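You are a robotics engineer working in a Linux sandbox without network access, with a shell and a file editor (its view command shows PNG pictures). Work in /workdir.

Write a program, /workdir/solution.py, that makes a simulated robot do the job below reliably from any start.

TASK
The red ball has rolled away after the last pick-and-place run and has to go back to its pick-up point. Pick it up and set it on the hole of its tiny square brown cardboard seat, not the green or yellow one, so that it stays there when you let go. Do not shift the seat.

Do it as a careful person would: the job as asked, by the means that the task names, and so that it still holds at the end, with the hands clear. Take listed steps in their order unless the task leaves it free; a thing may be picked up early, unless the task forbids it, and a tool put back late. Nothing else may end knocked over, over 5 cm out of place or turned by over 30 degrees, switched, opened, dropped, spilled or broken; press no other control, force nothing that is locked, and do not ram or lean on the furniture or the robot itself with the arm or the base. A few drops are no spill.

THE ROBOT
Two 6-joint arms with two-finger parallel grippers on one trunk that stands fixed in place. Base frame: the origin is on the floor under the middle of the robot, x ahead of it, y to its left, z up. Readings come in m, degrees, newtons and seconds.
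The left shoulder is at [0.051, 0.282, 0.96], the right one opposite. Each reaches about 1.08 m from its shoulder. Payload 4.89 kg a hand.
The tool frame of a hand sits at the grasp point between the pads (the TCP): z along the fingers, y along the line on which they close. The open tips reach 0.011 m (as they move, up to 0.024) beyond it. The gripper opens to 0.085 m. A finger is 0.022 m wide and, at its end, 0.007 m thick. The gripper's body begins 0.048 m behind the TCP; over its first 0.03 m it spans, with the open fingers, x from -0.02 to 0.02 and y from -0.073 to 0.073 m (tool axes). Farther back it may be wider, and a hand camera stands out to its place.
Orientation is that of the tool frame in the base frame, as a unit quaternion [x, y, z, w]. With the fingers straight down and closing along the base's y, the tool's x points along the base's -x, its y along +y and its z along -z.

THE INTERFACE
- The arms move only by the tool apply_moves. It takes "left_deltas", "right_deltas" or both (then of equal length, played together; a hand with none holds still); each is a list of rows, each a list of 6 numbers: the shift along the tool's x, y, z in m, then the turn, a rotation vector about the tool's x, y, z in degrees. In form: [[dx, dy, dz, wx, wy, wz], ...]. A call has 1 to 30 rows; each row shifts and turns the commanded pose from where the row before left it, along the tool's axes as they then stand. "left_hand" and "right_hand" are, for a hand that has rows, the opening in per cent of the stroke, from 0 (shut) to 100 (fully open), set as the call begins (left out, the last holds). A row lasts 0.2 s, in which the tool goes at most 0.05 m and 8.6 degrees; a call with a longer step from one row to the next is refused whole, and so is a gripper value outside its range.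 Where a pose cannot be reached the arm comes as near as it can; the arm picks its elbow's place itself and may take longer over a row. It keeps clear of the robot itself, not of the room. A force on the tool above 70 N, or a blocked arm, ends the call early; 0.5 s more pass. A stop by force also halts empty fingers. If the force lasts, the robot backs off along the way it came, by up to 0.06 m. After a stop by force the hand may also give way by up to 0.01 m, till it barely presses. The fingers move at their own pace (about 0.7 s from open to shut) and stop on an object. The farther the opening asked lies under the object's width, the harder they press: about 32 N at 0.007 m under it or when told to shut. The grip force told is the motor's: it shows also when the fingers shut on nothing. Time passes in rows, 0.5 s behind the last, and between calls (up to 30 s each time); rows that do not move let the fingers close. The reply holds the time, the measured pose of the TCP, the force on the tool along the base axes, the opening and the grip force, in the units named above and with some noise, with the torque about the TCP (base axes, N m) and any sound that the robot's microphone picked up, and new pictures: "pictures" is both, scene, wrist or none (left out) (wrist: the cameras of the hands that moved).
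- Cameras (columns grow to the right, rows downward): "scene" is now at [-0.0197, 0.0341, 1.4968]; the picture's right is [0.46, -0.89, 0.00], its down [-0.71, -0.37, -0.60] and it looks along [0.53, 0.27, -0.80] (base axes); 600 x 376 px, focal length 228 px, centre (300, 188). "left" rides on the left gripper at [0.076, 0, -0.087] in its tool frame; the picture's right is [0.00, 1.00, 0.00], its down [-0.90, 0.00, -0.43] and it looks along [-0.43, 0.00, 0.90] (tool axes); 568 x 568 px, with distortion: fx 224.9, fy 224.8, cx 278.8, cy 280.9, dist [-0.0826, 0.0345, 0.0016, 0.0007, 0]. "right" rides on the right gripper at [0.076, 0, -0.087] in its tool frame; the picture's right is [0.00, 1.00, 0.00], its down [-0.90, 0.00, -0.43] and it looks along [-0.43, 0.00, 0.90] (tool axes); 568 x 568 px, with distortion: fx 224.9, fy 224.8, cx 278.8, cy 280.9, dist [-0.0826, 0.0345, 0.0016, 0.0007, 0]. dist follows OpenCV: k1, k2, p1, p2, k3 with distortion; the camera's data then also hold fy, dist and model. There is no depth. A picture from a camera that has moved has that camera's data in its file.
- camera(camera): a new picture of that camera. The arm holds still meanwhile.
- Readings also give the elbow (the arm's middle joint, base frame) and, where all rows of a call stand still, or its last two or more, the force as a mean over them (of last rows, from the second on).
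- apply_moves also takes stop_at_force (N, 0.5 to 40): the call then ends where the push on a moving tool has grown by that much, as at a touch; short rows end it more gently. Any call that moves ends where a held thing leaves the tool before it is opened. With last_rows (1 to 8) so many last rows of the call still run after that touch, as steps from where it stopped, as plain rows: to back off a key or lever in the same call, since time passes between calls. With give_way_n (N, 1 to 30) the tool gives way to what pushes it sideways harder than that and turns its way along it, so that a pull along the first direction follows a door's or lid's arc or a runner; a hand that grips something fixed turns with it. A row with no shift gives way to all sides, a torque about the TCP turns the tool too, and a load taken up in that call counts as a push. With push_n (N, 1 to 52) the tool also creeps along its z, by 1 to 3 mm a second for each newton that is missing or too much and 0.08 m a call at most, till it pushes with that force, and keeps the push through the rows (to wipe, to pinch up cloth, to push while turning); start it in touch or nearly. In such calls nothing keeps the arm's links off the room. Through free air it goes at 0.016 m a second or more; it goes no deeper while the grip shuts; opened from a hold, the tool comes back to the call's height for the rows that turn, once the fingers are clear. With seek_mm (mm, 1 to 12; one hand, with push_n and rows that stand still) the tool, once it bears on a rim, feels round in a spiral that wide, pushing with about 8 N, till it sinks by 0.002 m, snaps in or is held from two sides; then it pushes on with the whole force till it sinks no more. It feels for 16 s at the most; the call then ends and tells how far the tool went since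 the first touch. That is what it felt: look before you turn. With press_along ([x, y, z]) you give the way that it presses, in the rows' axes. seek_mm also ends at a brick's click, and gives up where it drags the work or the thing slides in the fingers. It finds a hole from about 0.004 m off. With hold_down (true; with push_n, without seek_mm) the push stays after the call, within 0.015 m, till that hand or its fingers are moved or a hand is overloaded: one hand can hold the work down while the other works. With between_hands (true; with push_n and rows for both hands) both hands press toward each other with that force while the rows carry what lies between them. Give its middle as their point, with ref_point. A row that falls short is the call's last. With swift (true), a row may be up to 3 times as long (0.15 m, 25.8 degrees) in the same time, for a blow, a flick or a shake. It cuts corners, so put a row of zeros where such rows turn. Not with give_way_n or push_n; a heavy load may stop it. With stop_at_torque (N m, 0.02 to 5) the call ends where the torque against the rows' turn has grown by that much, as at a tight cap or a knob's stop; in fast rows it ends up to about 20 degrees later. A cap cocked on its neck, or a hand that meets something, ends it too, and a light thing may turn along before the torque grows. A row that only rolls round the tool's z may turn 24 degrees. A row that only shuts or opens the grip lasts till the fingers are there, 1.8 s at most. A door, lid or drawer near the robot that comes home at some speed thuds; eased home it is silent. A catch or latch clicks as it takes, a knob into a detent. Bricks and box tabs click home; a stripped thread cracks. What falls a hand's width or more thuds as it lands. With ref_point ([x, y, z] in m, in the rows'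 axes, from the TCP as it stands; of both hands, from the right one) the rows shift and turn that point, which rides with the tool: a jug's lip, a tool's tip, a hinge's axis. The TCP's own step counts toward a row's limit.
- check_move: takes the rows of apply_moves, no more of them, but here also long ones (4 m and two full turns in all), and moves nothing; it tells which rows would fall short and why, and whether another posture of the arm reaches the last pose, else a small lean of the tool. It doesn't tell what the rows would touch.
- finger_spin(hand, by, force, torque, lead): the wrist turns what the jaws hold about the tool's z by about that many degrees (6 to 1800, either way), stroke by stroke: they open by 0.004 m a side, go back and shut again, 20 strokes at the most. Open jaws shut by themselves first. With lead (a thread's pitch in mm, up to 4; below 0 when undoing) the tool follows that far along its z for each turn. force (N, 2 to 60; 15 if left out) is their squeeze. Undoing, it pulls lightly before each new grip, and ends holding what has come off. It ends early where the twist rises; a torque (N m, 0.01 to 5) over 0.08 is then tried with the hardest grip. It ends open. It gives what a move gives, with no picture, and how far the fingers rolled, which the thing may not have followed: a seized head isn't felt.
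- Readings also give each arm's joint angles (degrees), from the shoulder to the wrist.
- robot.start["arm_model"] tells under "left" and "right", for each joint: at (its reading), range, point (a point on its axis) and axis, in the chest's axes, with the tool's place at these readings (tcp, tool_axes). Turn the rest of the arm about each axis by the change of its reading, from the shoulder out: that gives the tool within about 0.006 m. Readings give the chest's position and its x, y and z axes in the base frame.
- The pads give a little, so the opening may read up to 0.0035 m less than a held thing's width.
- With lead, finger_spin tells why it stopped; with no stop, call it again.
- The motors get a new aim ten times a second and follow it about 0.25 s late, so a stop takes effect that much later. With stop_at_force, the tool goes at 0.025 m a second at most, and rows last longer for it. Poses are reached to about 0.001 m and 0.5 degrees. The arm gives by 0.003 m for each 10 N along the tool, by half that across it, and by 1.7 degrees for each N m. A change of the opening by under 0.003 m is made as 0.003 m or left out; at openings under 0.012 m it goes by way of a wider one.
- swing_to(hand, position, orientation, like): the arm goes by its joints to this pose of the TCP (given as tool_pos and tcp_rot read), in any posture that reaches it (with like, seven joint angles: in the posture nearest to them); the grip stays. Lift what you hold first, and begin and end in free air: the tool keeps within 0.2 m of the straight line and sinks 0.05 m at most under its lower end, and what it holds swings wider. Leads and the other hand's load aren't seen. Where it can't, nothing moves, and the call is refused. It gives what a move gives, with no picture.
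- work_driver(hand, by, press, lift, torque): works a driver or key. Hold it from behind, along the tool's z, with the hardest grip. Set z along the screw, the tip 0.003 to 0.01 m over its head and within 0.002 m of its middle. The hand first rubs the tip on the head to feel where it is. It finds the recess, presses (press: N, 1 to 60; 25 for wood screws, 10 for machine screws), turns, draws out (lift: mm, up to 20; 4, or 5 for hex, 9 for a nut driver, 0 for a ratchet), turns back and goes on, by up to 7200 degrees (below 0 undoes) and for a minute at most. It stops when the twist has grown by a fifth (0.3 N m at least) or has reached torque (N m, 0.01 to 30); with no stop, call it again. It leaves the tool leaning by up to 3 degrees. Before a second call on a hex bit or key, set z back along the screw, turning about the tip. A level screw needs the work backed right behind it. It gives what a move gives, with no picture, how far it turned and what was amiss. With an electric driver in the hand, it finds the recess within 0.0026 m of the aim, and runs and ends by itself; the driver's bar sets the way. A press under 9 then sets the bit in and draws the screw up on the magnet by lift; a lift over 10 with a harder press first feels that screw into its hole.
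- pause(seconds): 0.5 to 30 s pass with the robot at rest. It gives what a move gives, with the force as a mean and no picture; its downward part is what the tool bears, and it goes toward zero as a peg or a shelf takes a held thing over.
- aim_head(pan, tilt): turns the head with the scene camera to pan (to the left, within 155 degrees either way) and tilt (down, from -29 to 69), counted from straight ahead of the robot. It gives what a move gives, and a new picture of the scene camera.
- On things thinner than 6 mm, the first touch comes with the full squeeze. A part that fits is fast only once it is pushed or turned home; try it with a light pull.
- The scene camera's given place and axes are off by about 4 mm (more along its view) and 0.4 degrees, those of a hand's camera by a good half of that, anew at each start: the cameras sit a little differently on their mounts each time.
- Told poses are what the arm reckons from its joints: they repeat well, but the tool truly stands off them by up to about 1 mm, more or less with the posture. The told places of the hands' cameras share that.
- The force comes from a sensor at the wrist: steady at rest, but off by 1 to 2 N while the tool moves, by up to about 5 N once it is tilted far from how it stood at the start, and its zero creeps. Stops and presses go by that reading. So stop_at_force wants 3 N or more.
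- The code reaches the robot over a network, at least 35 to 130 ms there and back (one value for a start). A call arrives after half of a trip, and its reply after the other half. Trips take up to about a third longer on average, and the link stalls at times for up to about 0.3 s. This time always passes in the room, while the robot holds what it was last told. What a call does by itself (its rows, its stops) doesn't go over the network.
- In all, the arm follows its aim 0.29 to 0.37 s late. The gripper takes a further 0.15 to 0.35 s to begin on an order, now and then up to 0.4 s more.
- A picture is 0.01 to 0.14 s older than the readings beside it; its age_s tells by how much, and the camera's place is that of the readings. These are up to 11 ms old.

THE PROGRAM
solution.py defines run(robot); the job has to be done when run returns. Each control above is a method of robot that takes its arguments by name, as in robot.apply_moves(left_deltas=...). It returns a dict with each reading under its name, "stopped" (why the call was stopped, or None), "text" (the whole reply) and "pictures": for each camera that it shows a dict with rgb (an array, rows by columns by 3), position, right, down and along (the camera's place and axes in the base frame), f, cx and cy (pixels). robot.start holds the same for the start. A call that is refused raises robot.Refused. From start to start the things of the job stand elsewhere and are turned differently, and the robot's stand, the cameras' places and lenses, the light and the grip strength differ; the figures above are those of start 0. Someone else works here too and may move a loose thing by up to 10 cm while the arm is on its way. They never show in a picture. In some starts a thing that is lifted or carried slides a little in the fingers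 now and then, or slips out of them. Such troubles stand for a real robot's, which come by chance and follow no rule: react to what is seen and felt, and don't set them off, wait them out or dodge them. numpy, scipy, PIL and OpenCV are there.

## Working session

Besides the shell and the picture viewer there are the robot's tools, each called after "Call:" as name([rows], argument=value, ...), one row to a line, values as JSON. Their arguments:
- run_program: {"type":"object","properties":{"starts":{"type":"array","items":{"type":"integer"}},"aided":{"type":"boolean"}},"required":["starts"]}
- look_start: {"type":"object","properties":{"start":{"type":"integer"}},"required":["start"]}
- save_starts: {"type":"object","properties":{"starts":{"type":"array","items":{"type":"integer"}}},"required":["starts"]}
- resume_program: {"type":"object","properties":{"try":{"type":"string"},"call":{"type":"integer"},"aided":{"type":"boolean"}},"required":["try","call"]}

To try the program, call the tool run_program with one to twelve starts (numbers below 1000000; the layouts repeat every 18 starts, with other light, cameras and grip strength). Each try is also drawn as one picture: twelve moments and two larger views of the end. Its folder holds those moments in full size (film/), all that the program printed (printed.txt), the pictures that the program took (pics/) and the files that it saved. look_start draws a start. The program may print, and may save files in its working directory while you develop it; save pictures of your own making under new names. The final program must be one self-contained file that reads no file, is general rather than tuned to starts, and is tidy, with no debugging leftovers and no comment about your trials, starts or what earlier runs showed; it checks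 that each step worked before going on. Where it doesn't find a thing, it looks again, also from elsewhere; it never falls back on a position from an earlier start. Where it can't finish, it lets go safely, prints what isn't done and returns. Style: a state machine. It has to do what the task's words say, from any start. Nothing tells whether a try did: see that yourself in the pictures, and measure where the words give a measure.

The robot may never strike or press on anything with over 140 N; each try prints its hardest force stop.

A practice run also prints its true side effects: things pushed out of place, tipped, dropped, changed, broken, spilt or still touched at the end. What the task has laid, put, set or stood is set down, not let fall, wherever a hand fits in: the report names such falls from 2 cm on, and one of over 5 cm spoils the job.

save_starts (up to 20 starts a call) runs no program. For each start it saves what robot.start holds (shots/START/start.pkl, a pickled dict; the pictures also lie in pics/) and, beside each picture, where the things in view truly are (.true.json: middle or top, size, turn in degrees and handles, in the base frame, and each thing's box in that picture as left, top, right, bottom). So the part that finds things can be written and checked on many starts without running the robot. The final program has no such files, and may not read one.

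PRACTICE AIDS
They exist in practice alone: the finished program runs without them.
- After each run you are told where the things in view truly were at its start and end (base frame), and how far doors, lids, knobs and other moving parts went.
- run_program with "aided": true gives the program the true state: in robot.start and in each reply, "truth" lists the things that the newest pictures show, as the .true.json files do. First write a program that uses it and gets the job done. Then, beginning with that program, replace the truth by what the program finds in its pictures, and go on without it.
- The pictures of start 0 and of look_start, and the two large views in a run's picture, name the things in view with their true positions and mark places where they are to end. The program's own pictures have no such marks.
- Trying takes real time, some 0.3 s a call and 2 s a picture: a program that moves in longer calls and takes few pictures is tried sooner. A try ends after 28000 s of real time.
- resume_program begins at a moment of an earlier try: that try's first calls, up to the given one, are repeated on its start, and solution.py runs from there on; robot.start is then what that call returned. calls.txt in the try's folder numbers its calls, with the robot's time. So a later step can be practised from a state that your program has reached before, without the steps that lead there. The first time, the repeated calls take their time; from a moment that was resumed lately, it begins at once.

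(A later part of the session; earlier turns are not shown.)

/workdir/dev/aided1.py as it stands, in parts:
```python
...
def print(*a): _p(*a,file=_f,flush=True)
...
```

Call:
run_program(starts=[20,25,23,28,29,30,32,33,34,35])

```text
start 20: the program ran to its end; ended at 71 s after 41 calls; force stops 0; side effects: none; picture: runs/006_start20/film.png
truly, at the start (base frame, m): red ball middle [0.669, 0.049, 0.766], turned -149.0 degrees; brown ball seat top [1.016, 0.056, 0.757], turned -48.0 degrees; lamp shade middle [0.726, 0.446, 1.127], turned to -0.0 degrees (shut 0.0, open -35.0); computer mouse middle [0.81, -0.175, 0.766], turned -98.0 degrees; right mouse button middle [0.832, -0.191, 0.774], slid to -0.0 (shut 0.0, open 0.001); white power cable middle [0.86, 0.329, 0.753]; mouse wheel middle [0.836, -0.178, 0.773], turned to 0.0 degrees (shut 0.0, open 360.0); cardboard chute middle [0.755, -0.006, 0.792], turned -90.0 degrees; left mouse button middle [0.836, -0.165, 0.774], slid to -0.0 (shut 0.0, open 0.001); cross screwdriver middle [0.715, 0.62, 0.765], turned -87.0 degrees; marker pen middle [0.86, 0.5, 0.759], turned -20.0 degrees; yellow ball middle [0.8, 0.62, 0.77], turned -90.0 degrees; yellow ball seat middle [0.8, 0.62, 0.752], turned -70.0 degrees; lamp arm middle [0.893, 0.541, 1.189], turned to -0.0 degrees (shut 0.0, open 30.0); three-pin coupler middle [0.964, 0.26, 0.751], turned -50.0 degrees; duct tape roll middle [0.882, 0.006, 0.777], turned -90.0 degrees
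truly, at the end (base frame, m): red ball middle [1.015, 0.056, 0.773], turned -139.0 degrees; brown ball seat top [1.015, 0.056, 0.757], turned -48.0 degrees; cardboard sheet middle [0.883, 0.072, 0.751], turned -92.0 degrees; duct tape roll middle [0.882, 0.006, 0.777], turned -90.0 degrees; cardboard chute middle [0.755, -0.006, 0.792], turned -90.0 degrees; brown jumper wire middle [1.068, 0.21, 0.809]; red jumper wire middle [1.068, 0.213, 0.809]; red jumper wire middle [1.066, 0.185, 0.783]; binder clip jaw middle [1.005, 0.004, 0.761], turned to -0.0 degrees (shut 0.0, open 28.0); white card middle [0.997, 0.007, 0.753], turned -144.0 degrees; binder clip middle [1.004, 0.004, 0.76], turned -70.0 degrees; monitor screen middle [1.14, 0.044, 0.95], turned to -0.0 degrees (shut 0.0, open 16.0); upper clip handle middle [1.033, 0.014, 0.759], turned to -0.0 degrees (shut 0.0, open 145.0); controller board middle [1.027, 0.255, 0.768], turned -35.0 degrees; lower clip handle middle [1.033, 0.014, 0.754], turned to 0.0 degrees (shut 0.0, open 176.0); single wire socket middle [1.072, 0.148, 0.751], turned -170.0 degrees
truly, parts that move: lamp shade turns from 0 (shut) to -35 (open) degrees: -0 at the start, -0 to -0 on the way, -0 at the end; right mouse button slides from 0 (shut) to 1 (open) mm: -0 at the start, -0 to -0 on the way, -0 at the end; mouse wheel turns from 0 (shut) to 360 (open) degrees: 0 at the start, 0 to 0 on the way, 0 at the end; left mouse button slides from 0 (shut) to 1 (open) mm: -0 at the start, -0 to -0 on the way, -0 at the end; lamp arm turns from 0 (shut) to 30 (open) degrees: -0 at the start, -0 to -0 on the way, -0 at the end; binder clip jaw turns from 0 (shut) to 28 (open) degrees: -0 at the start, -0 to -0 on the way, -0 at the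 end; upper clip handle turns from 0 (shut) to 145 (open) degrees: 0 at the start, 0 to 0 on the way, -0 at the end; lower clip handle turns from 0 (shut) to 176 (open) degrees: 0 at the start, 0 to 0 on the way, 0 at the end
Done: the red ball rests on its seat.

start 25: the program ran to its end; ended at 68 s after 41 calls; force stops 0; side effects: none; picture: runs/006_start25/film.png
truly, at the start (base frame, m): red ball middle [0.667, 0.044, 0.766], turned 32.0 degrees; brown ball seat top [1.016, 0.056, 0.757], turned -48.0 degrees; computer mouse middle [0.81, -0.175, 0.766], turned -98.0 degrees; cardboard chute middle [0.755, -0.006, 0.792], turned -90.0 degrees; right mouse button middle [0.832, -0.191, 0.774], slid to -0.0 (shut 0.0, open 0.001); left mouse button middle [0.836, -0.165, 0.774], slid to -0.0 (shut 0.0, open 0.001); mouse wheel middle [0.836, -0.178, 0.773], turned to 0.0 degrees (shut 0.0, open 360.0); lamp shade middle [0.726, 0.446, 1.127], turned to -0.0 degrees (shut 0.0, open -35.0); duct tape roll middle [0.882, 0.006, 0.777], turned -90.0 degrees; cardboard sheet middle [0.883, 0.072, 0.751], turned -92.0 degrees; white power cable middle [0.86, 0.329, 0.753]
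truly, at the end (base frame, m): red ball middle [1.016, 0.056, 0.773], turned 43.0 degrees; brown ball seat top [1.016, 0.056, 0.757], turned -48.0 degrees; cardboard sheet middle [0.883, 0.072, 0.751], turned -92.0 degrees; duct tape roll middle [0.882, 0.006, 0.777], turned -90.0 degrees; cardboard chute middle [0.755, -0.006, 0.792], turned -90.0 degrees; brown jumper wire middle [1.068, 0.21, 0.809]; red jumper wire middle [1.068, 0.213, 0.809]; red jumper wire middle [1.066, 0.185, 0.783]; binder clip jaw middle [1.005, 0.004, 0.761], turned to -0.0 degrees (shut 0.0, open 28.0); white card middle [0.997, 0.007, 0.753], turned -144.0 degrees; binder clip middle [1.004, 0.004, 0.76], turned -70.0 degrees; monitor screen middle [1.14, 0.044, 0.95], turned to -0.0 degrees (shut 0.0, open 16.0); upper clip handle middle [1.033, 0.014, 0.759], turned to -0.0 degrees (shut 0.0, open 145.0); controller board middle [1.027, 0.255, 0.768], turned -35.0 degrees; lower clip handle middle [1.033, 0.014, 0.754], turned to 0.0 degrees (shut 0.0, open 176.0); single wire socket middle [1.072, 0.148, 0.751], turned -170.0 degrees
truly, parts that move: right mouse button slides from 0 (shut) to 1 (open) mm: -0 at the start, -0 to -0 on the way, -0 at the end; left mouse button slides from 0 (shut) to 1 (open) mm: -0 at the start, -0 to -0 on the way, -0 at the end; mouse wheel turns from 0 (shut) to 360 (open) degrees: 0 at the start, 0 to 0 on the way, 0 at the end; lamp shade turns from 0 (shut) to -35 (open) degrees: -0 at the start, -0 to -0 on the way, -0 at the end; binder clip jaw turns from 0 (shut) to 28 (open) degrees: -0 at the start, -0 to -0 on the way, -0 at the end; upper clip handle turns from 0 (shut) to 145 (open) degrees: 0 at the start, 0 to 0 on the way, -0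 at the end; lower clip handle turns from 0 (shut) to 176 (open) degrees: 0 at the start, 0 to 0 on the way, 0 at the end; monitor screen turns from 0 (shut) to 16 (open) degrees: -0 at the start, -0 to -0 on the way, -0 at the end
Done: the red ball rests on its seat.

start 23: the program ran to its end; ended at 60 s after 38 calls; force stops 0; side effects: none; picture: runs/006_start23/film.png
truly, at the start (base frame, m): red ball middle [0.476, 0.045, 0.766], turned -143.0 degrees; brown ball seat top [0.866, 0.006, 0.757], turned -48.0 degrees; lamp shade middle [0.576, 0.396, 1.127], turned to -0.0 degrees (shut 0.0, open -35.0); white power cable middle [0.71, 0.279, 0.753]; cardboard chute middle [0.605, -0.056, 0.792], turned -90.0 degrees; computer mouse middle [0.66, -0.225, 0.766], turned -98.0 degrees; left mouse button middle [0.686, -0.215, 0.774], slid to -0.0 (shut 0.0, open 0.001); right mouse button middle [0.682, -0.241, 0.774], slid to -0.0 (shut 0.0, open 0.001); marker pen middle [0.71, 0.45, 0.759], turned -20.0 degrees; lamp arm middle [0.743, 0.491, 1.189], turned to -0.0 degrees (shut 0.0, open 30.0); duct tape roll middle [0.732, -0.044, 0.777], turned -90.0 degrees; cross screwdriver middle [0.565, 0.57, 0.765], turned -87.0 degrees; yellow ball middle [0.65, 0.57, 0.77], turned -90.0 degrees; three-pin coupler middle [0.814, 0.21, 0.751], turned -50.0 degrees; yellow ball seat middle [0.65, 0.57, 0.752], turned -70.0 degrees; white power plug middle [0.834, 0.214, 0.763], turned -125.0 degrees
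truly, at the end (base frame, m): red ball middle [0.866, 0.005, 0.773], turned -164.0 degrees; brown ball seat top [0.866, 0.005, 0.757], turned -48.0 degrees; duct tape roll middle [0.732, -0.044, 0.777], turned -90.0 degrees; lamp shade middle [0.576, 0.396, 1.127], turned to -0.0 degrees (shut 0.0, open -35.0); cardboard chute middle [0.605, -0.056, 0.792], turned -90.0 degrees; left mouse button middle [0.686, -0.215, 0.774], slid to -0.0 (shut 0.0, open 0.001); binder clip jaw middle [0.855, -0.046, 0.761], turned to -0.0 degrees (shut 0.0, open 28.0); cardboard sheet middle [0.733, 0.023, 0.751], turned -92.0 degrees; binder clip middle [0.854, -0.046, 0.76], turned -70.0 degrees; white card middle [0.847, -0.043, 0.753], turned -144.0 degrees; right mouse button middle [0.682, -0.241, 0.774], slid to -0.0 (shut 0.0, open 0.001); upper clip handle middle [0.883, -0.036, 0.759], turned to -0.0 degrees (shut 0.0, open 145.0); computer mouse middle [0.66, -0.225, 0.766], turned -98.0 degrees; brown ball seat middle [0.866, 0.005, 0.755], turned -48.0 degrees; monitor screen middle [0.989, -0.006, 0.95], turned to -0.0 degrees (shut 0.0, open 16.0); beige computer lid middle [0.926, -0.135, 0.781], turned -112.0 degrees
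truly, parts that move: lamp shade turns from 0 (shut) to -35 (open) degrees: -0 at the start, -0 to -0 on the way, -0 at the end; left mouse button slides from 0 (shut) to 1 (open) mm: -0 at the start, -0 to -0 on the way, -0 at the end; right mouse button slides from 0 (shut) to 1 (open) mm: -0 at the start, -0 to -0 on the way, -0 at the end; lamp arm turns from 0 (shut) to 30 (open) degrees: -0 at the start, -0 to -0 on the way, -0 at the end; binder clip jaw turns from 0 (shut) to 28 (open) degrees: -0 at the start, -0 to -0 on the way, -0 at the end; mouse wheel turns from 0 (shut) to 360 (open) degrees: 0 at the start, 0 to 0 on the way, 0 at the end; monitor screen turns from 0 (shut) to 16 (open) degrees: -0 at the start, -0 to -0 on the way, -0 at the end; upper clip handle turns from 0 (shut) to 145 (open) degrees: 0 at the start, 0 to 0 on the way, -0 at the end
Done: the red ball rests on its seat.

start 28: the program ran to its end; ended at 59 s after 38 calls; force stops 0; side effects: none; picture: runs/006_start28/film.png
truly, at the start (base frame, m): red ball middle [0.565, -0.131, 0.766], turned -166.0 degrees; brown ball seat top [0.966, -0.044, 0.757], turned -48.0 degrees; lamp shade middle [0.676, 0.346, 1.127], turned to -0.0 degrees (shut 0.0, open -35.0); computer mouse middle [0.76, -0.275, 0.766], turned -98.0 degrees; right mouse button middle [0.782, -0.291, 0.774], slid to -0.0 (shut 0.0, open 0.001); mouse wheel middle [0.786, -0.278, 0.773], turned to 0.0 degrees (shut 0.0, open 360.0); left mouse button middle [0.786, -0.265, 0.774], slid to -0.0 (shut 0.0, open 0.001); cardboard chute middle [0.705, -0.106, 0.792], turned -90.0 degrees; white power cable middle [0.81, 0.229, 0.753]; cardboard sheet middle [0.833, -0.028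, 0.751], turned -92.0 degrees; duct tape roll middle [0.832, -0.094, 0.777], turned -90.0 degrees
truly, at the end (base frame, m): red ball middle [0.966, -0.045, 0.773], turned -173.0 degrees; brown ball seat top [0.966, -0.045, 0.757], turned -48.0 degrees; duct tape roll middle [0.832, -0.094, 0.777], turned -90.0 degrees; cardboard chute middle [0.705, -0.106, 0.792], turned -90.0 degrees; cardboard sheet middle [0.833, -0.028, 0.751], turned -92.0 degrees; binder clip jaw middle [0.955, -0.096, 0.761], turned to -0.0 degrees (shut 0.0, open 28.0); binder clip middle [0.954, -0.096, 0.76], turned -70.0 degrees; left mouse button middle [0.786, -0.265, 0.774], slid to -0.0 (shut 0.0, open 0.001); white card middle [0.947, -0.093, 0.753], turned -144.0 degrees; mouse wheel middle [0.786, -0.278, 0.773], turned to 0.0 degrees (shut 0.0, open 360.0); upper clip handle middle [0.983, -0.086, 0.759], turned to -0.0 degrees (shut 0.0, open 145.0); right mouse button middle [0.782, -0.291, 0.774], slid to -0.0 (shut 0.0, open 0.001); brown ball seat middle [0.966, -0.045, 0.755], turned -48.0 degrees; lower clip handle middle [0.983, -0.086, 0.754], turned to 0.0 degrees (shut 0.0, open 176.0); computer mouse middle [0.76, -0.275, 0.766], turned -98.0 degrees; monitor screen middle [1.089, -0.056, 0.95], turned to -0.0 degrees (shut 0.0, open 16.0)
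truly, parts that move: lamp shade turns from 0 (shut) to -35 (open) degrees: -0 at the start, -0 to -0 on the way, -0 at the end; right mouse button slides from 0 (shut) to 1 (open) mm: -0 at the start, -0 to -0 on the way, -0 at the end; mouse wheel turns from 0 (shut) to 360 (open) degrees: 0 at the start, 0 to 0 on the way, 0 at the end; left mouse button slides from 0 (shut) to 1 (open) mm: -0 at the start, -0 to -0 on the way, -0 at the end; binder clip jaw turns from 0 (shut) to 28 (open) degrees: -0 at the start, -0 to -0 on the way, -0 at the end; upper clip handle turns from 0 (shut) to 145 (open) degrees: 0 at the start, 0 to 0 on the way, -0 at the end; lower clip handle turns from 0 (shut) to 176 (open) degrees: 0 at the start, 0 to 0 on the way, 0 at the end; monitor screen turns from 0 (shut) to 16 (open) degrees: -0 at the start, -0 to -0 on the way, -0 at the end
Done: the red ball rests on its seat.

start 29: the program ran to its end; ended at 69 s after 49 calls; force stops 0; side effects: none; picture: runs/006_start29/film.png
truly, at the start (base frame, m): red ball middle [0.527, -0.002, 0.766], turned -20.0 degrees; brown ball seat top [0.916, 0.006, 0.757], turned -48.0 degrees; right mouse button middle [0.732, -0.241, 0.774], slid to -0.0 (shut 0.0, open 0.001); mouse wheel middle [0.736, -0.228, 0.773], turned to 0.0 degrees (shut 0.0, open 360.0); left mouse button middle [0.736, -0.215, 0.774], slid to -0.0 (shut 0.0, open 0.001); computer mouse middle [0.71, -0.225, 0.766], turned -98.0 degrees; cardboard chute middle [0.655, -0.056, 0.792], turned -90.0 degrees; lamp shade middle [0.626, 0.396, 1.127], turned to -0.0 degrees (shut 0.0, open -35.0); white power cable middle [0.76, 0.279, 0.753]; duct tape roll middle [0.782, -0.044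, 0.777], turned -90.0 degrees; cardboard sheet middle [0.783, 0.023, 0.751], turned -92.0 degrees; mouse receiver plug middle [0.95, -0.175, 0.767], turned -22.0 degrees; three-pin coupler middle [0.864, 0.21, 0.751], turned -50.0 degrees; three-pin plug middle [0.872, 0.201, 0.751], turned 40.0 degrees; white power plug middle [0.884, 0.214, 0.763], turned -125.0 degrees; binder clip middle [0.904, -0.046, 0.76], turned -70.0 degrees
truly, at the end (base frame, m): red ball middle [0.916, 0.006, 0.773], turned -36.0 degrees; brown ball seat top [0.916, 0.006, 0.757], turned -48.0 degrees; duct tape roll middle [0.782, -0.044, 0.777], turned -90.0 degrees; cardboard chute middle [0.655, -0.056, 0.792], turned -90.0 degrees; cardboard sheet middle [0.783, 0.023, 0.751], turned -92.0 degrees; binder clip jaw middle [0.905, -0.046, 0.761], turned to -0.0 degrees (shut 0.0, open 28.0); binder clip middle [0.904, -0.046, 0.76], turned -70.0 degrees; left mouse button middle [0.736, -0.215, 0.774], slid to -0.0 (shut 0.0, open 0.001); white card middle [0.897, -0.043, 0.753], turned -144.0 degrees; mouse wheel middle [0.736, -0.228, 0.773], turned to 0.0 degrees (shut 0.0, open 360.0); right mouse button middle [0.732, -0.241, 0.774], slid to -0.0 (shut 0.0, open 0.001); upper clip handle middle [0.933, -0.036, 0.759], turned to -0.0 degrees (shut 0.0, open 145.0); brown ball seat middle [0.916, 0.006, 0.755], turned -48.0 degrees; lower clip handle middle [0.933, -0.036, 0.754], turned to 0.1 degrees (shut 0.0, open 176.0); lamp shade middle [0.626, 0.396, 1.127], turned to -0.0 degrees (shut 0.0, open -35.0); computer mouse middle [0.71, -0.225, 0.766], turned -98.0 degrees
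truly, parts that move: right mouse button slides from 0 (shut) to 1 (open) mm: -0 at the start, -0 to -0 on the way, -0 at the end; mouse wheel turns from 0 (shut) to 360 (open) degrees: 0 at the start, 0 to 0 on the way, 0 at the end; left mouse button slides from 0 (shut) to 1 (open) mm: -0 at the start, -0 to -0 on the way, -0 at the end; lamp shade turns from 0 (shut) to -35 (open) degrees: -0 at the start, -0 to -0 on the way, -0 at the end; binder clip jaw turns from 0 (shut) to 28 (open) degrees: -0 at the start, -0 to -0 on the way, -0 at the end; monitor power button slides from 0 (shut) to 2 (open) mm: -0 at the start, -0 to -0 on the way, -0 at the end; upper clip handle turns from 0 (shut) to 145 (open) degrees: 0 at the start, 0 to 0 on the way, -0 at the end; lower clip handle turns from 0 (shut) to 176 (open) degrees: 0 at the start, 0 to 0.1 on the way, 0.1 at the end
Done: the red ball rests on its seat.

start 30: the program ran to its end; ended at 54 s after 38 calls; force stops 0; side effects: none; picture: runs/006_start30/film.png
truly, at the start (base frame, m): red ball middle [0.526, 0.066, 0.766], turned 33.0 degrees; brown ball seat top [0.916, 0.106, 0.757], turned -48.0 degrees; right mouse button middle [0.732, -0.141, 0.774], slid to -0.0 (shut 0.0, open 0.001); mouse wheel middle [0.736, -0.128, 0.773], turned to 0.0 degrees (shut 0.0, open 360.0); left mouse button middle [0.736, -0.115, 0.774], slid to -0.0 (shut 0.0, open 0.001); computer mouse middle [0.71, -0.125, 0.766], turned -98.0 degrees; lamp shade middle [0.626, 0.496, 1.127], turned to -0.0 degrees (shut 0.0, open -35.0); cardboard chute middle [0.655, 0.044, 0.792], turned -90.0 degrees; white power cable middle [0.76, 0.379, 0.753]; duct tape roll middle [0.782, 0.056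, 0.777], turned -90.0 degrees; cardboard sheet middle [0.783, 0.123, 0.751], turned -92.0 degrees; mouse receiver plug middle [0.95, -0.075, 0.767], turned -22.0 degrees; monitor power button middle [1.015, -0.06, 0.834], slid to -0.0 (shut 0.0, open 0.002); beige computer lid middle [0.976, -0.035, 0.781], turned -112.0 degrees; three-pin coupler middle [0.864, 0.31, 0.751], turned -50.0 degrees; green mini computer middle [0.976, -0.035, 0.763], turned -112.0 degrees
truly, at the end (base frame, m): red ball middle [0.916, 0.106, 0.773], turned 18.0 degrees; brown ball seat top [0.916, 0.106, 0.757], turned -48.0 degrees; duct tape roll middle [0.782, 0.056, 0.777], turned -90.0 degrees; cardboard chute middle [0.655, 0.044, 0.792], turned -90.0 degrees; left mouse button middle [0.736, -0.115, 0.774], slid to -0.0 (shut 0.0, open 0.001); binder clip jaw middle [0.905, 0.054, 0.761], turned to -0.0 degrees (shut 0.0, open 28.0); binder clip middle [0.904, 0.054, 0.76], turned -70.0 degrees; white card middle [0.897, 0.057, 0.753], turned -144.0 degrees; cardboard sheet middle [0.783, 0.123, 0.751], turned -92.0 degrees; mouse wheel middle [0.736, -0.128, 0.773], turned to 0.0 degrees (shut 0.0, open 360.0); right mouse button middle [0.732, -0.141, 0.774], slid to -0.0 (shut 0.0, open 0.001); upper clip handle middle [0.933, 0.064, 0.759], turned to -0.0 degrees (shut 0.0, open 145.0); computer mouse middle [0.71, -0.125, 0.766], turned -98.0 degrees; lower clip handle middle [0.933, 0.064, 0.754], turned to 0.0 degrees (shut 0.0, open 176.0); brown ball seat middle [0.916, 0.106, 0.755], turned -48.0 degrees; beige computer lid middle [0.976, -0.035, 0.781], turned -112.0 degrees
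truly, parts that move: right mouse button slides from 0 (shut) to 1 (open) mm: -0 at the start, -0 to -0 on the way, -0 at the end; mouse wheel turns from 0 (shut) to 360 (open) degrees: 0 at the start, 0 to 0 on the way, 0 at the end; left mouse button slides from 0 (shut) to 1 (open) mm: -0 at the start, -0 to -0 on the way, -0 at the end; lamp shade turns from 0 (shut) to -35 (open) degrees: -0 at the start, -0 to -0 on the way, -0 at the end; monitor power button slides from 0 (shut) to 2 (open) mm: -0 at the start, -0 to -0 on the way, -0 at the end; binder clip jaw turns from 0 (shut) to 28 (open) degrees: -0 at the start, -0 to -0 on the way, -0 at the end; upper clip handle turns from 0 (shut) to 145 (open) degrees: 0 at the start, 0 to 0 on the way, -0 at the end; lower clip handle turns from 0 (shut) to 176 (open) degrees: 0 at the start, 0 to 0 on the way, 0 at the end
Done: the red ball rests on its seat.

start 32: the program ran to its end; ended at 61 s after 38 calls; force stops 0; side effects: none; picture: runs/006_start32/film.png
truly, at the start (base frame, m): red ball middle [0.619, -0.1, 0.766], turned 78.0 degrees; brown ball seat top [0.966, -0.044, 0.757], turned -48.0 degrees; lamp shade middle [0.676, 0.346, 1.127], turned to -0.0 degrees (shut 0.0, open -35.0); computer mouse middle [0.76, -0.275, 0.766], turned -98.0 degrees; right mouse button middle [0.782, -0.291, 0.774], slid to -0.0 (shut 0.0, open 0.001); cardboard chute middle [0.705, -0.106, 0.792], turned -90.0 degrees; left mouse button middle [0.786, -0.265, 0.774], slid to -0.0 (shut 0.0, open 0.001); mouse wheel middle [0.786, -0.278, 0.773], turned to 0.0 degrees (shut 0.0, open 360.0); white power cable middle [0.81, 0.229, 0.753]; duct tape roll middle [0.832, -0.094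, 0.777], turned -90.0 degrees; cardboard sheet middle [0.833, -0.028, 0.751], turned -92.0 degrees; three-pin coupler middle [0.914, 0.16, 0.751], turned -50.0 degrees; white power plug middle [0.934, 0.164, 0.763], turned -125.0 degrees; three-pin plug middle [0.922, 0.151, 0.751], turned 40.0 degrees; marker pen middle [0.81, 0.4, 0.759], turned -20.0 degrees; controller board middle [0.977, 0.155, 0.768], turned -35.0 degrees
truly, at the end (base frame, m): red ball middle [0.966, -0.045, 0.773], turned 71.0 degrees; brown ball seat top [0.966, -0.045, 0.757], turned -48.0 degrees; duct tape roll middle [0.832, -0.094, 0.777], turned -90.0 degrees; cardboard chute middle [0.705, -0.106, 0.792], turned -90.0 degrees; cardboard sheet middle [0.833, -0.028, 0.751], turned -92.0 degrees; binder clip jaw middle [0.955, -0.096, 0.761], turned to -0.0 degrees (shut 0.0, open 28.0); binder clip middle [0.954, -0.096, 0.76], turned -70.0 degrees; white card middle [0.947, -0.093, 0.753], turned -144.0 degrees; left mouse button middle [0.786, -0.265, 0.774], slid to -0.0 (shut 0.0, open 0.001); mouse wheel middle [0.786, -0.278, 0.773], turned to 0.0 degrees (shut 0.0, open 360.0); upper clip handle middle [0.983, -0.086, 0.759], turned to -0.0 degrees (shut 0.0, open 145.0); brown ball seat middle [0.966, -0.045, 0.755], turned -48.0 degrees; right mouse button middle [0.782, -0.291, 0.774], slid to -0.0 (shut 0.0, open 0.001); computer mouse middle [0.76, -0.275, 0.766], turned -98.0 degrees; monitor screen middle [1.089, -0.056, 0.95], turned to -0.0 degrees (shut 0.0, open 16.0); beige computer lid middle [1.026, -0.185, 0.781], turned -112.0 degrees
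truly, parts that move: lamp shade turns from 0 (shut) to -35 (open) degrees: -0 at the start, -0 to -0 on the way, -0 at the end; right mouse button slides from 0 (shut) to 1 (open) mm: -0 at the start, -0 to -0 on the way, -0 at the end; left mouse button slides from 0 (shut) to 1 (open) mm: -0 at the start, -0 to -0 on the way, -0 at the end; mouse wheel turns from 0 (shut) to 360 (open) degrees: 0 at the start, 0 to 0 on the way, 0 at the end; binder clip jaw turns from 0 (shut) to 28 (open) degrees: -0 at the start, -0 to -0 on the way, -0 at the end; upper clip handle turns from 0 (shut) to 145 (open) degrees: 0 at the start, 0 to 0 on the way, -0 at the end; lower clip handle turns from 0 (shut) to 176 (open) degrees: 0 at the start, 0 to 0 on the way, 0 at the end; monitor screen turns from 0 (shut) to 16 (open) degrees: -0 at the start, -0 to -0 on the way, -0 at the end
Done: the red ball rests on its seat.

start 33: the program ran to its end; ended at 60 s after 39 calls; force stops 0; side effects: none; picture: runs/006_start33/film.png
truly, at the start (base frame, m): red ball middle [0.523, -0.062, 0.766], turned 142.0 degrees; brown ball seat top [0.916, 0.006, 0.757], turned -48.0 degrees; computer mouse middle [0.71, -0.225, 0.766], turned -98.0 degrees; right mouse button middle [0.732, -0.241, 0.774], slid to -0.0 (shut 0.0, open 0.001); mouse wheel middle [0.736, -0.228, 0.773], turned to 0.0 degrees (shut 0.0, open 360.0); left mouse button middle [0.736, -0.215, 0.774], slid to -0.0 (shut 0.0, open 0.001); cardboard chute middle [0.655, -0.056, 0.792], turned -90.0 degrees; white power cable middle [0.76, 0.279, 0.753]; duct tape roll middle [0.782, -0.044, 0.777], turned -90.0 degrees; cardboard sheet middle [0.783, 0.023, 0.751], turned -92.0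 degrees; marker pen middle [0.76, 0.45, 0.759], turned -20.0 degrees; lamp arm middle [0.793, 0.491, 1.189], turned to -0.0 degrees (shut 0.0, open 30.0); three-pin coupler middle [0.864, 0.21, 0.751], turned -50.0 degrees; three-pin plug middle [0.872, 0.201, 0.751], turned 40.0 degrees; white power plug middle [0.884, 0.214, 0.763], turned -125.0 degrees
truly, at the end (base frame, m): red ball middle [0.916, 0.006, 0.773], turned 131.0 degrees; brown ball seat top [0.916, 0.006, 0.757], turned -48.0 degrees; duct tape roll middle [0.782, -0.044, 0.777], turned -90.0 degrees; cardboard chute middle [0.655, -0.056, 0.792], turned -90.0 degrees; cardboard sheet middle [0.783, 0.022, 0.751], turned -92.0 degrees; left mouse button middle [0.736, -0.215, 0.774], slid to -0.0 (shut 0.0, open 0.001); binder clip jaw middle [0.905, -0.046, 0.761], turned to -0.0 degrees (shut 0.0, open 28.0); binder clip middle [0.904, -0.046, 0.76], turned -70.0 degrees; white card middle [0.897, -0.043, 0.753], turned -144.0 degrees; mouse wheel middle [0.736, -0.228, 0.773], turned to 0.0 degrees (shut 0.0, open 360.0); lamp shade middle [0.626, 0.396, 1.127], turned to -0.0 degrees (shut 0.0, open -35.0); right mouse button middle [0.732, -0.241, 0.774], slid to -0.0 (shut 0.0, open 0.001); upper clip handle middle [0.933, -0.035, 0.759], turned to -0.0 degrees (shut 0.0, open 145.0); computer mouse middle [0.71, -0.225, 0.766], turned -98.0 degrees; brown ball seat middle [0.916, 0.006, 0.755], turned -48.0 degrees; monitor screen middle [1.039, -0.006, 0.95], turned to -0.0 degrees (shut 0.0, open 16.0)
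truly, parts that move: right mouse button slides from 0 (shut) to 1 (open) mm: -0 at the start, -0 to -0 on the way, -0 at the end; mouse wheel turns from 0 (shut) to 360 (open) degrees: 0 at the start, 0 to 0 on the way, 0 at the end; left mouse button slides from 0 (shut) to 1 (open) mm: -0 at the start, -0 to -0 on the way, -0 at the end; lamp arm turns from 0 (shut) to 30 (open) degrees: -0 at the start, -0 to -0 on the way, -0 at the end; binder clip jaw turns from 0 (shut) to 28 (open) degrees: -0 at the start, -0 to -0 on the way, -0 at the end; upper clip handle turns from 0 (shut) to 145 (open) degrees: 0 at the start, 0 to 0 on the way, -0 at the end; lower clip handle turns from 0 (shut) to 176 (open) degrees: 0 at the start, 0 to 0 on the way, 0 at the end; monitor screen turns from 0 (shut) to 16 (open) degrees: -0 at the start, -0 to -0 on the way, -0 at the end
Done: the red ball rests on its seat.

start 34: the program ran to its end; ended at 60 s after 42 calls; force stops 0; side effects: none; picture: runs/006_start34/film.png
truly, at the start (base frame, m): red ball middle [0.565, 0.037, 0.766], turned 162.0 degrees; brown ball seat top [0.966, 0.056, 0.757], turned -48.0 degrees; lamp shade middle [0.676, 0.446, 1.127], turned to -0.0 degrees (shut 0.0, open -35.0); computer mouse middle [0.76, -0.175, 0.766], turned -98.0 degrees; cardboard chute middle [0.705, -0.006, 0.792], turned -90.0 degrees; right mouse button middle [0.782, -0.191, 0.774], slid to -0.0 (shut 0.0, open 0.001); left mouse button middle [0.786, -0.165, 0.774], slid to -0.0 (shut 0.0, open 0.001); white power cable middle [0.81, 0.329, 0.753]; duct tape roll middle [0.832, 0.006, 0.777], turned -90.0 degrees
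truly, at the end (base frame, m): red ball middle [0.966, 0.055, 0.773], turned 148.0 degrees; brown ball seat top [0.966, 0.055, 0.757], turned -48.0 degrees; duct tape roll middle [0.832, 0.006, 0.777], turned -90.0 degrees; cardboard chute middle [0.705, -0.006, 0.792], turned -90.0 degrees; cardboard sheet middle [0.833, 0.072, 0.751], turned -92.0 degrees; binder clip jaw middle [0.955, 0.004, 0.761], turned to -0.0 degrees (shut 0.0, open 28.0); binder clip middle [0.954, 0.004, 0.76], turned -70.0 degrees; left mouse button middle [0.786, -0.165, 0.774], slid to -0.0 (shut 0.0, open 0.001); white card middle [0.947, 0.007, 0.753], turned -144.0 degrees; right mouse button middle [0.782, -0.191, 0.774], slid to -0.0 (shut 0.0, open 0.001); upper clip handle middle [0.983, 0.014, 0.759], turned to -0.0 degrees (shut 0.0, open 145.0); monitor screen middle [1.09, 0.044, 0.95], turned to -0.0 degrees (shut 0.0, open 16.0); brown ball seat middle [0.966, 0.055, 0.755], turned -48.0 degrees; computer mouse middle [0.76, -0.175, 0.766], turned -98.0 degrees; beige computer lid middle [1.026, -0.085, 0.781], turned -112.0 degrees; mouse receiver plug middle [1.0, -0.125, 0.767], turned -22.0 degrees
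truly, parts that move: lamp shade turns from 0 (shut) to -35 (open) degrees: -0 at the start, -0 to -0 on the way, -0 at the end; right mouse button slides from 0 (shut) to 1 (open) mm: -0 at the start, -0 to -0 on the way, -0 at the end; left mouse button slides from 0 (shut) to 1 (open) mm: -0 at the start, -0 to -0 on the way, -0 at the end; binder clip jaw turns from 0 (shut) to 28 (open) degrees: -0 at the start, -0 to -0 on the way, -0 at the end; mouse wheel turns from 0 (shut) to 360 (open) degrees: 0 at the start, 0 to 0 on the way, 0 at the end; upper clip handle turns from 0 (shut) to 145 (open) degrees: 0 at the start, 0 to 0 on the way, -0 at the end; monitor screen turns from 0 (shut) to 16 (open) degrees: -0 at the start, -0 to -0 on the way, -0 at the end; lower clip handle turns from 0 (shut) to 176 (open) degrees: 0 at the start, 0 to 0 on the way, 0 at the end
Done: the red ball rests on its seat.

start 35: the program ran to its end; ended at 61 s after 38 calls; force stops 0; side effects: none; picture: runs/006_start35/film.png
truly, at the start (base frame, m): red ball middle [0.564, 0.028, 0.766], turned 129.0 degrees; brown ball seat top [0.966, 0.056, 0.757], turned -48.0 degrees; lamp shade middle [0.676, 0.446, 1.127], turned to -0.0 degrees (shut 0.0, open -35.0); cardboard chute middle [0.705, -0.006, 0.792], turned -90.0 degrees; white power cable middle [0.81, 0.329, 0.753]; computer mouse middle [0.76, -0.175, 0.766], turned -98.0 degrees; right mouse button middle [0.782, -0.191, 0.774], slid to -0.0 (shut 0.0, open 0.001); left mouse button middle [0.786, -0.165, 0.774], slid to -0.0 (shut 0.0, open 0.001); mouse wheel middle [0.786, -0.178, 0.773], turned to 0.0 degrees (shut 0.0, open 360.0); marker pen middle [0.81, 0.5, 0.759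], turned -20.0 degrees; cardboard sheet middle [0.833, 0.072, 0.751], turned -92.0 degrees; duct tape roll middle [0.832, 0.006, 0.777], turned -90.0 degrees; three-pin coupler middle [0.914, 0.26, 0.751], turned -50.0 degrees; lamp arm middle [0.843, 0.541, 1.189], turned to -0.0 degrees (shut 0.0, open 30.0); cross screwdriver middle [0.665, 0.62, 0.765], turned -87.0 degrees; white power plug middle [0.934, 0.264, 0.763], turned -125.0 degrees
truly, at the end (base frame, m): red ball middle [0.966, 0.056, 0.773], turned 115.0 degrees; brown ball seat top [0.966, 0.056, 0.757], turned -48.0 degrees; duct tape roll middle [0.832, 0.006, 0.777], turned -90.0 degrees; cardboard chute middle [0.705, -0.006, 0.792], turned -90.0 degrees; left mouse button middle [0.786, -0.165, 0.774], slid to -0.0 (shut 0.0, open 0.001); cardboard sheet middle [0.833, 0.072, 0.751], turned -92.0 degrees; binder clip jaw middle [0.955, 0.004, 0.761], turned to -0.0 degrees (shut 0.0, open 28.0); binder clip middle [0.954, 0.004, 0.76], turned -70.0 degrees; white card middle [0.947, 0.007, 0.753], turned -144.0 degrees; mouse wheel middle [0.786, -0.178, 0.773], turned to 0.0 degrees (shut 0.0, open 360.0); right mouse button middle [0.782, -0.191, 0.774], slid to -0.0 (shut 0.0, open 0.001); upper clip handle middle [0.983, 0.014, 0.759], turned to -0.0 degrees (shut 0.0, open 145.0); computer mouse middle [0.76, -0.175, 0.766], turned -98.0 degrees; brown ball seat middle [0.966, 0.056, 0.755], turned -48.0 degrees; monitor screen middle [1.09, 0.044, 0.95], turned to -0.0 degrees (shut 0.0, open 16.0); beige computer lid middle [1.026, -0.085, 0.781], turned -112.0 degrees
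truly, parts that move: lamp shade turns from 0 (shut) to -35 (open) degrees: -0 at the start, -0 to -0 on the way, -0 at the end; right mouse button slides from 0 (shut) to 1 (open) mm: -0 at the start, -0 to -0 on the way, -0 at the end; left mouse button slides from 0 (shut) to 1 (open) mm: -0 at the start, -0 to -0 on the way, -0 at the end; mouse wheel turns from 0 (shut) to 360 (open) degrees: 0 at the start, 0 to 0 on the way, 0 at the end; lamp arm turns from 0 (shut) to 30 (open) degrees: -0 at the start, -0 to -0 on the way, -0 at the end; binder clip jaw turns from 0 (shut) to 28 (open) degrees: -0 at the start, -0 to -0 on the way, -0 at the end; upper clip handle turns from 0 (shut) to 145 (open) degrees: 0 at the start, 0 to 0 on the way, -0 at the end; monitor screen turns from 0 (shut) to 16 (open) degrees: -0 at the start, -0 to -0 on the way, -0 at the end
Done: the red ball rests on its seat.
```

```bash
cd /workdir && cut -c1-175 runs/006_start29/dbg.txt | sed 's/stopped in row.*as mu/TOUCH/'; echo; grep -v travel runs/006_start33/dbg.txt | cut -c1-150|head -12; echo; sed -n '/aim  ->/,$p' runs/006_start34/dbg.txt | cut -c1-175| sed 's/stopped in row.*as mu/TOUCH/'; ls runs/006_start29
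```

```text
  ball_in (.,.) -> [0.5257 0.0009 0.7702] 
  travel [0.38   0.1753 1.    ] None 0.0300 -> None l at [0.3799 0.1758 0.9997] F[0.0, 0.1, -0.3] w0.0852 t2.4 
  travel [0.38 0.35 1.05] None 0.0300 -> None l at [0.3796 0.3497 1.0502] F[0.0, -1.0, -0.1] w0.0852 t4.5 
  spot_ball  -> spot_seat 
  travel [ 0.5557 -0.0391  0.9537] <(3, 3)> 0.0300 -> None r at [ 0.556  -0.0384  0.9539] F[-0.1, -0.1, 0.8] w0.0852 t9.3 
  travel [0.5557 0.0409 0.9537] <(3, 3)> 0.0300 -> None r at [0.5556 0.0406 0.9534] F[-0.1, -0.1, 0.8] w0.0852 t10.7 
  ball_in (.,.) -> [0.5276 0.0008 0.7661] 
  find_seat [ 0.7642 -0.0303  0.7556] 0.3500 -> [0.9127 0.0093 0.7556] 
  spot_seat  -> choose_hand 
  choose_hand  -> approach_ball 
  set_fingers 0.0560 -> None r at [0.5557 0.0405 0.9534] F[-0.2, 0.0, 0.5] w0.0559 t15.2 
  travel [0.5076 0.0008 0.8746] <(3, 3)> 0.0300 -> None r at [0.5083 0.0005 0.8746] F[-0.7, 0.7, 0.9] w0.0559 t16.8 
  ball_near [0.5276 0.0008 0.7661] 0.2000 -> [0.5274 0.0003 0.7644] 
  approach_ball  -> grasp 
  travel [0.5274 0.0003 0.8094] <(3, 3)> 0.0150 -> None r at [0.527  0.0008 0.81  ] F[-0.5, 0.6, 0.8] w0.0559 t18.7 
  ball_near [0.5274 0.0003 0.7644] 0.0060 -> [ 0.5275 -0.0004  0.7638] 
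  travel [ 0.5275 -0.0004  0.7758] <(3, 3)> 0.0150 -> None r at [ 0.5272 -0.0006  0.7752] F[-0.3, 0.3, 1.0] w0.0559 t20.2 
  ball_near [ 0.5275 -0.0004  0.7638] 0.0060 -> [ 0.5274 -0.0008  0.7638] 
  travel [ 0.5274 -0.0008  0.7438] <(3, 3)> 0.0008 -> TOUCH r at [ 0.5277 -0.0005  0.7594] F[-0.3, 0.9, 1.3] w
  travel [ 0.5274 -0.0008  0.767 ] <(3, 3)> 0.0040 -> None r at [ 0.5274 -0.0005  0.7666] F[-0.7, 0.5, -0.1] w0.0564 t26.6 
  ball_near [ 0.5274 -0.0008  0.767 ] 0.0050 -> [ 0.5276 -0.0008  0.7636] 
  set_fingers 0 -> None r at [ 0.5276 -0.0006  0.7668] F[-0.6, 0.3, 0.6] w0.0329 t28.6 
  grasp  -> carry 
  travel [ 0.5104 -0.02    0.8646] None 0.0150 -> None r at [ 0.5102 -0.0196  0.8648] F[0.0, 0.4, -0.3] w0.0329 t30.7 
  travel [ 0.8454 -0.034   0.8646] <(3, 3)> 0.0200 -> None r at [ 0.8451 -0.0352  0.8652] F[-0.1, 1.0, 0.0] w0.0329 t34.9 
  carry  -> aim 
  travel [ 0.8556 -0.0036  0.8306] <(3, 3)> 0.0150 -> None r at [ 0.8564 -0.0039  0.8308] F[-0.4, 0.2, 0.5] w0.0329 t36.4 
  find_seat [0.9127 0.0093 0.7556] 0.0400 -> [0.9151 0.0072 0.7556] 
  fit_hole [0.9151 0.0072 0.7556] -> [0.9172 0.0077 0.7556] 
  travel [ 0.8772 -0.0373  0.8306] <(3, 3)> 0.0150 -> None r at [ 0.8765 -0.0372  0.8302] F[0.1, 0.8, 0.4] w0.0329 t37.9 
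  find_seat [0.9127 0.0093 0.7556] 0.0400 -> [0.9137 0.0076 0.7556] 
  fit_hole [0.9137 0.0076 0.7556] -> [0.9169 0.0076 0.7556] 
  triangulate ([0.9172 0.0077 0.7556],[0.9169 0.0076 0.7556]) -> ([0.9169 0.0076 0.7562],0.0002) 
  aim  -> set_down 
  travel [0.9169 0.0076 0.7899] <(3, 3)> 0.0120 -> None r at [0.9172 0.0081 0.7903] F[-0.6, 0.0, 0.7] w0.0329 t40.4 
  ball_near [0.9172 0.0081 0.7903] 0.0250 -> [0.9158 0.009  0.7883] 
  travel [0.9183 0.0067 0.7829] <(3, 3)> 0.0120 -> None r at [0.9189 0.0065 0.7829] F[-0.5, 0.4, 0.7] w0.0329 t41.6 
  ball_near [0.9189 0.0065 0.7829] 0.0250 -> [0.9181 0.0071 0.7804] 
  travel [0.9177 0.007  0.7834] <(3, 3)> 0.0120 -> None r at [0.9174 0.0073 0.7836] F[0.0, 0.3, 0.4] w0.0329 t42.9 
  ball_near [0.9174 0.0073 0.7836] 0.0250 -> [0.9163 0.0079 0.7813] 
  travel [0.918  0.007  0.7662] <(3, 3)> 0.0005 -> TOUCH r at [0.9163 0.0069 0.7742] F[0.2, 0.7, 1.8] w0.0329 
  ball_near [0.9163 0.0069 0.7742] 0.0250 -> [0.915  0.008  0.7712] 
  travel [0.9163 0.0069 0.7842] <(3, 3)> 0.0050 -> None r at [0.9163 0.0068 0.7833] F[-0.2, 0.7, -0.3] w0.0329 t50.3 
  set_down  -> set_down 
  travel [0.9169 0.0076 0.7899] <(3, 3)> 0.0120 -> None r at [0.9173 0.0072 0.79  ] F[-0.1, 0.5, 0.1] w0.0329 t51.2 
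  ball_near [0.9173 0.0072 0.79  ] 0.0250 -> [0.9163 0.0082 0.7878] 
  travel [0.9179 0.0066 0.7832] <(3, 3)> 0.0120 -> None r at [0.9176 0.007  0.7835] F[0.1, 0.3, 0.7] w0.0329 t52.5 
  ball_near [0.9176 0.007  0.7835] 0.0250 -> [0.9163 0.0081 0.7808] 
  travel [0.9182 0.0065 0.7836] <(3, 3)> 0.0120 -> None r at [0.9187 0.0066 0.7831] F[-0.2, 0.7, 0.7] w0.0329 t53.7 
  ball_near [0.9187 0.0066 0.7831] 0.0250 -> [0.9177 0.0074 0.7811] 
  travel [0.918  0.0069 0.766 ] <(3, 3)> 0.0005 -> TOUCH r at [0.918  0.0064 0.7738] F[0.3, 0.1, 1.6] w0.0329 
  ball_near [0.918  0.0064 0.7738] 0.0250 -> [0.9167 0.0073 0.7711] 
  set_down  -> release 
  set_fingers 0.0440 -> None r at [0.918  0.0065 0.7739] F[0.5, 0.2, 0.9] w0.0444 t61.2 
  travel [0.9096 0.0011 0.8089] <(3, 3)> 0.0070 -> None r at [0.9097 0.0011 0.8085] F[0.5, 0.7, 0.4] w0.0444 t63.2 
  release  -> verify 
  ball_near [0.9169 0.0076 0.7719] 0.0030 -> [0.9165 0.0075 0.7705] 
  travel [ 0.8972 -0.0069  0.8646] None 0.0150 -> None r at [ 0.8972 -0.0071  0.8647] F[0.4, 0.1, 0.6] w0.0444 t65.0 
  ball_near [0.9169 0.0076 0.7719] 0.0040 -> [0.9168 0.0078 0.7714] 
  travel [ 0.7908 -0.0735  0.9496] None 0.0300 -> None r at [ 0.7909 -0.0734  0.9494] F[0.8, 0.8, 0.4] w0.0444 t69.3 
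  verify  -> None 

  ball_in (.,.) -> [ 0.5194 -0.0676  0.7796] 
  spot_ball  -> spot_seat 
  ball_in (.,.) -> [ 0.5214 -0.0615  0.7727] 
  find_seat [ 0.7583 -0.0996  0.7622] 0.3500 -> [0.9117 0.0058 0.7622] 
  spot_seat  -> choose_hand 
  choose_hand  -> approach_ball 
  set_fingers 0.0560 -> None r at [ 0.5488 -0.0272  0.9632] F[1.6, -1.4, -3.5] w0.056 t14.5 
  ball_near [ 0.5214 -0.0615  0.7727] 0.2000 -> [ 0.5213 -0.0615  0.771 ] 
  approach_ball  -> grasp 
  ball_near [ 0.5213 -0.0615  0.771 ] 0.0060 -> [ 0.521  -0.0616  0.7705] 
  ball_near [ 0.521  -0.0616  0.7705] 0.0060 -> [ 0.521  -0.0615  0.7708] 
  ball_near [ 0.521  -0.0615  0.7665] 0.0050 -> [ 0.5212 -0.0614  0.7703] 

  aim  -> set_down 
  travel [0.9668 0.0591 0.7952] <(3, 3)> 0.0120 -> None r at [0.9668 0.0593 0.7943] F[-1.6, 0.3, -0.2] w0.0328 t41.0 
  ball_near [0.9668 0.0593 0.7943] 0.0250 -> [0.9655 0.0605 0.7986] 
  travel [0.9681 0.058  0.7818] <(3, 3)> 0.0120 -> None r at [0.9686 0.0576 0.7821] F[-1.3, 0.5, 0.0] w0.0328 t42.5 
  ball_near [0.9686 0.0576 0.7821] 0.0250 -> [0.9676 0.0588 0.7867] 
  travel [0.9678 0.0579 0.7815] <(3, 3)> 0.0120 -> None r at [0.9672 0.058  0.7823] F[-1.4, 0.1, 0.1] w0.0328 t43.8 
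  ball_near [0.9672 0.058  0.7823] 0.0250 -> [0.966  0.0594 0.7865] 
  travel [0.968  0.0578 0.7819] <(3, 3)> 0.0120 -> None r at [0.9683 0.0584 0.7813] F[-1.4, 0.2, 0.0] w0.0328 t45.0 
  ball_near [0.9683 0.0584 0.7813] 0.0250 -> [0.9671 0.0594 0.7857] 
  travel [0.968  0.0581 0.7647] <(3, 3)> 0.0005 -> TOUCH r at [0.9674 0.0572 0.7732] F[-1.6, 0.5, 1.2] w0.0328
  ball_near [0.9674 0.0572 0.7732] 0.0250 -> [0.9663 0.0581 0.7774] 
  set_down  -> release 
  set_fingers 0.0440 -> None r at [0.9674 0.0572 0.7732] F[-1.3, 0.3, -0.1] w0.0445 t52.1 
  travel [0.9591 0.0516 0.8082] <(3, 3)> 0.0070 -> None r at [0.9592 0.0522 0.808 ] F[-1.5, 0.4, -0.1] w0.0445 t54.0 
  release  -> verify 
  ball_near [0.9668 0.0591 0.7772] 0.0030 -> [0.9659 0.0589 0.7767] 
  travel [0.9453 0.0428 0.871 ] None 0.0150 -> None r at [0.9454 0.0427 0.8712] F[-1.1, 0.4, 0.1] w0.0445 t56.0 
  ball_near [0.9668 0.0591 0.7772] 0.0040 -> [0.9664 0.0589 0.7775] 
  travel [ 0.8424 -0.0248  0.956 ] None 0.0300 -> None r at [ 0.8424 -0.0243  0.9563] F[-1.5, 0.3, 0.5] w0.0445 t60.4 
  verify  -> None 
calls.txt
dbg.txt
film
film.png
pics
printed.txt
solution.py
```

```bash
cd /workdir && cat > dev/an_err.py <<'E'
import re,glob,numpy as np
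np.set_printoptions(precision=2,suppress=True,linewidth=200)
def vec(s): return np.array([float(x) for x in s.split()])
E=[];T=[]
for f in sorted(glob.glob('runs/00[5-9]_*/dbg.txt')):
    prev=None
    for l in open(f):
        m=re.match(r'\s+travel \[(.*?)\] \S+(?: 3\)>)? (\S+) -> (.*?) ([lr]) at \[(.*?)\]',l)
        if not m: continue
        g,a=vec(m[1]),vec(m[5]); e=(a-g)*1e3
        if m[3]!='None':
            if prev: T.append((float(m[2]),*e[:2],*prev[0][:2]))
            prev=None; continue
        if np.abs(e).max()>5: prev=None; continue
        if prev and prev[2]==m[4]: E.append((*e,*prev[0],*((g-prev[1])*1e3)))
        prev=(e,a,m[4])
E=np.array(E);T=np.array(T)
print(len(E),'mean',E[:,:3].mean(0),'sd',E[:,:3].std(0))
for k in range(3):
    d=E[:,6:9]/np.linalg.norm(E[:,6:9],axis=1)[:,None]
    print(k,'corr prev',np.corrcoef(E[:,k],E[:,3+k])[0,1].round(2),'corr dir',np.corrcoef(E[:,k],d[:,k])[0,1].round(2))
for s in (0.0008,0.0005):
    t=T[T[:,0]==s]; print(s,t[:,1:3].mean(0),t[:,1:3].std(0),[np.corrcoef(t[:,1+k],t[:,3+k])[0,1].round(2) for k in (0,1)])
E
python dev/an_err.py
```

```text
168 mean [-0.   -0.06  0.05] sd [0.42 0.48 0.53]
0 corr prev -0.32 corr dir -0.03
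1 corr prev -0.33 corr dir -0.03
2 corr prev -0.35 corr dir -0.02
0.0008 [0.41 0.37] [0.52 0.56] [np.float64(0.65), np.float64(0.55)]
0.0005 [-0.55 -0.27] [0.81 0.48] [np.float64(-0.27), np.float64(-0.38)]
```

```bash
cd /workdir && cat > dev/an_slide.py <<'E'
import re,glob,sys,json,numpy as np
np.set_printoptions(precision=1,suppress=True,linewidth=200)
def vec(s): return np.array([float(x) for x in s.split()])
for f in sorted(glob.glob(sys.argv[1]+'/dbg.txt')):
    at=None; out=[]; held=False; last=None; shut=False
    for l in open(f):
        m=re.search(r'([lr]) at \[(.*?)\]',l)
        if m: at=vec(m[2])
        if 'set_fingers 0 ' in l: held=True; out.append(('g',last)); continue
        if 'set_fingers' in l: held=False
        m=re.match(r'\s+ball_near .*-> \[(.*?)\]',l)
        if m:
            last=(vec(m[1])-at)*1e3
            if held: out.append(('h',last))
    g=out[0][1]
    print(f.split('/')[1],g,' '.join(str(o[1]-g) for o in out[1:]))
E
python dev/an_slide.py 'runs/00[56]_start[023][0-9]*' 2>&1; python dev/an_slide.py 'runs/005_start[03]'
```

```text
006_start20 [ 0.3  0.  -3. ] [0.2 0.8 0.3] [0.1 0.9 0.1] [ 0.4  0.5 -0.9]
006_start23 [ 0.3  0.1 -3. ] [ 1.3 -2.5  2.1] [ 1.  -2.1  1.5] [ 1.2 -2.2  1.2]
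006_start25 [0.2 0.9 1.5] [-3.4  1.4  5.8] [-3.5  1.4  5.6] [-3.6  1.4  4.7]
006_start28 [ 0.3 -0.5 -1.2] [-0.8  0.5  1.4] [-1.   0.4  1.5] [-1.2  0.5  1.3]
006_start29 [ 0.2 -0.3 -3. ] [-1.6  1.2  1. ] [-1.   0.9  0.5] [-1.3  0.9  0.7] [-1.5  1.4  0. ] [-1.2  1.3  0.8] [-1.5  1.4  0.3] [-1.2  1.1  1. ] [-1.5  1.2  0.3]
006_start30 [-0.2  0.4 -1.4] [ 1.3 -1.8  2.1] [ 1.6 -1.6  1.7] [ 1.5 -1.4  1.9]
006_start32 [-0.1 -0.3  0.8] [-0.2 -0.5  1.1] [-0.2 -0.1  0.4] [0.1 0.2 0.5]
006_start33 [ 0.5 -0.1  4.1] [-9.3 -3.7 14.2] [-9.7 -3.8 14.4] [-9.4 -3.8 14.2]
006_start34 [-0.3  0.1  3.7] [-1.   1.1  0.6] [-0.7  1.1  0.9] [-0.9  1.3  0.5] [-0.9  0.9  0.7] [-0.8  0.8  0.5]
006_start35 [-0.4 -0.7  0.9] [-2.4 -0.6  4.6] [-2.1 -1.2  4.6] [-2.3 -1.1  4.4]
005_start0 [ 0.3  0.  -1.7] [-0.7  0.8  1.2] [-0.8  0.4  0.6] [-0.9  0.3  1. ]
005_start3 [0.1 0.  0.6] [-0.5 -0.4  1.6] [-0.4 -0.7  1. ] [-0.4 -0.4  1.2]
```

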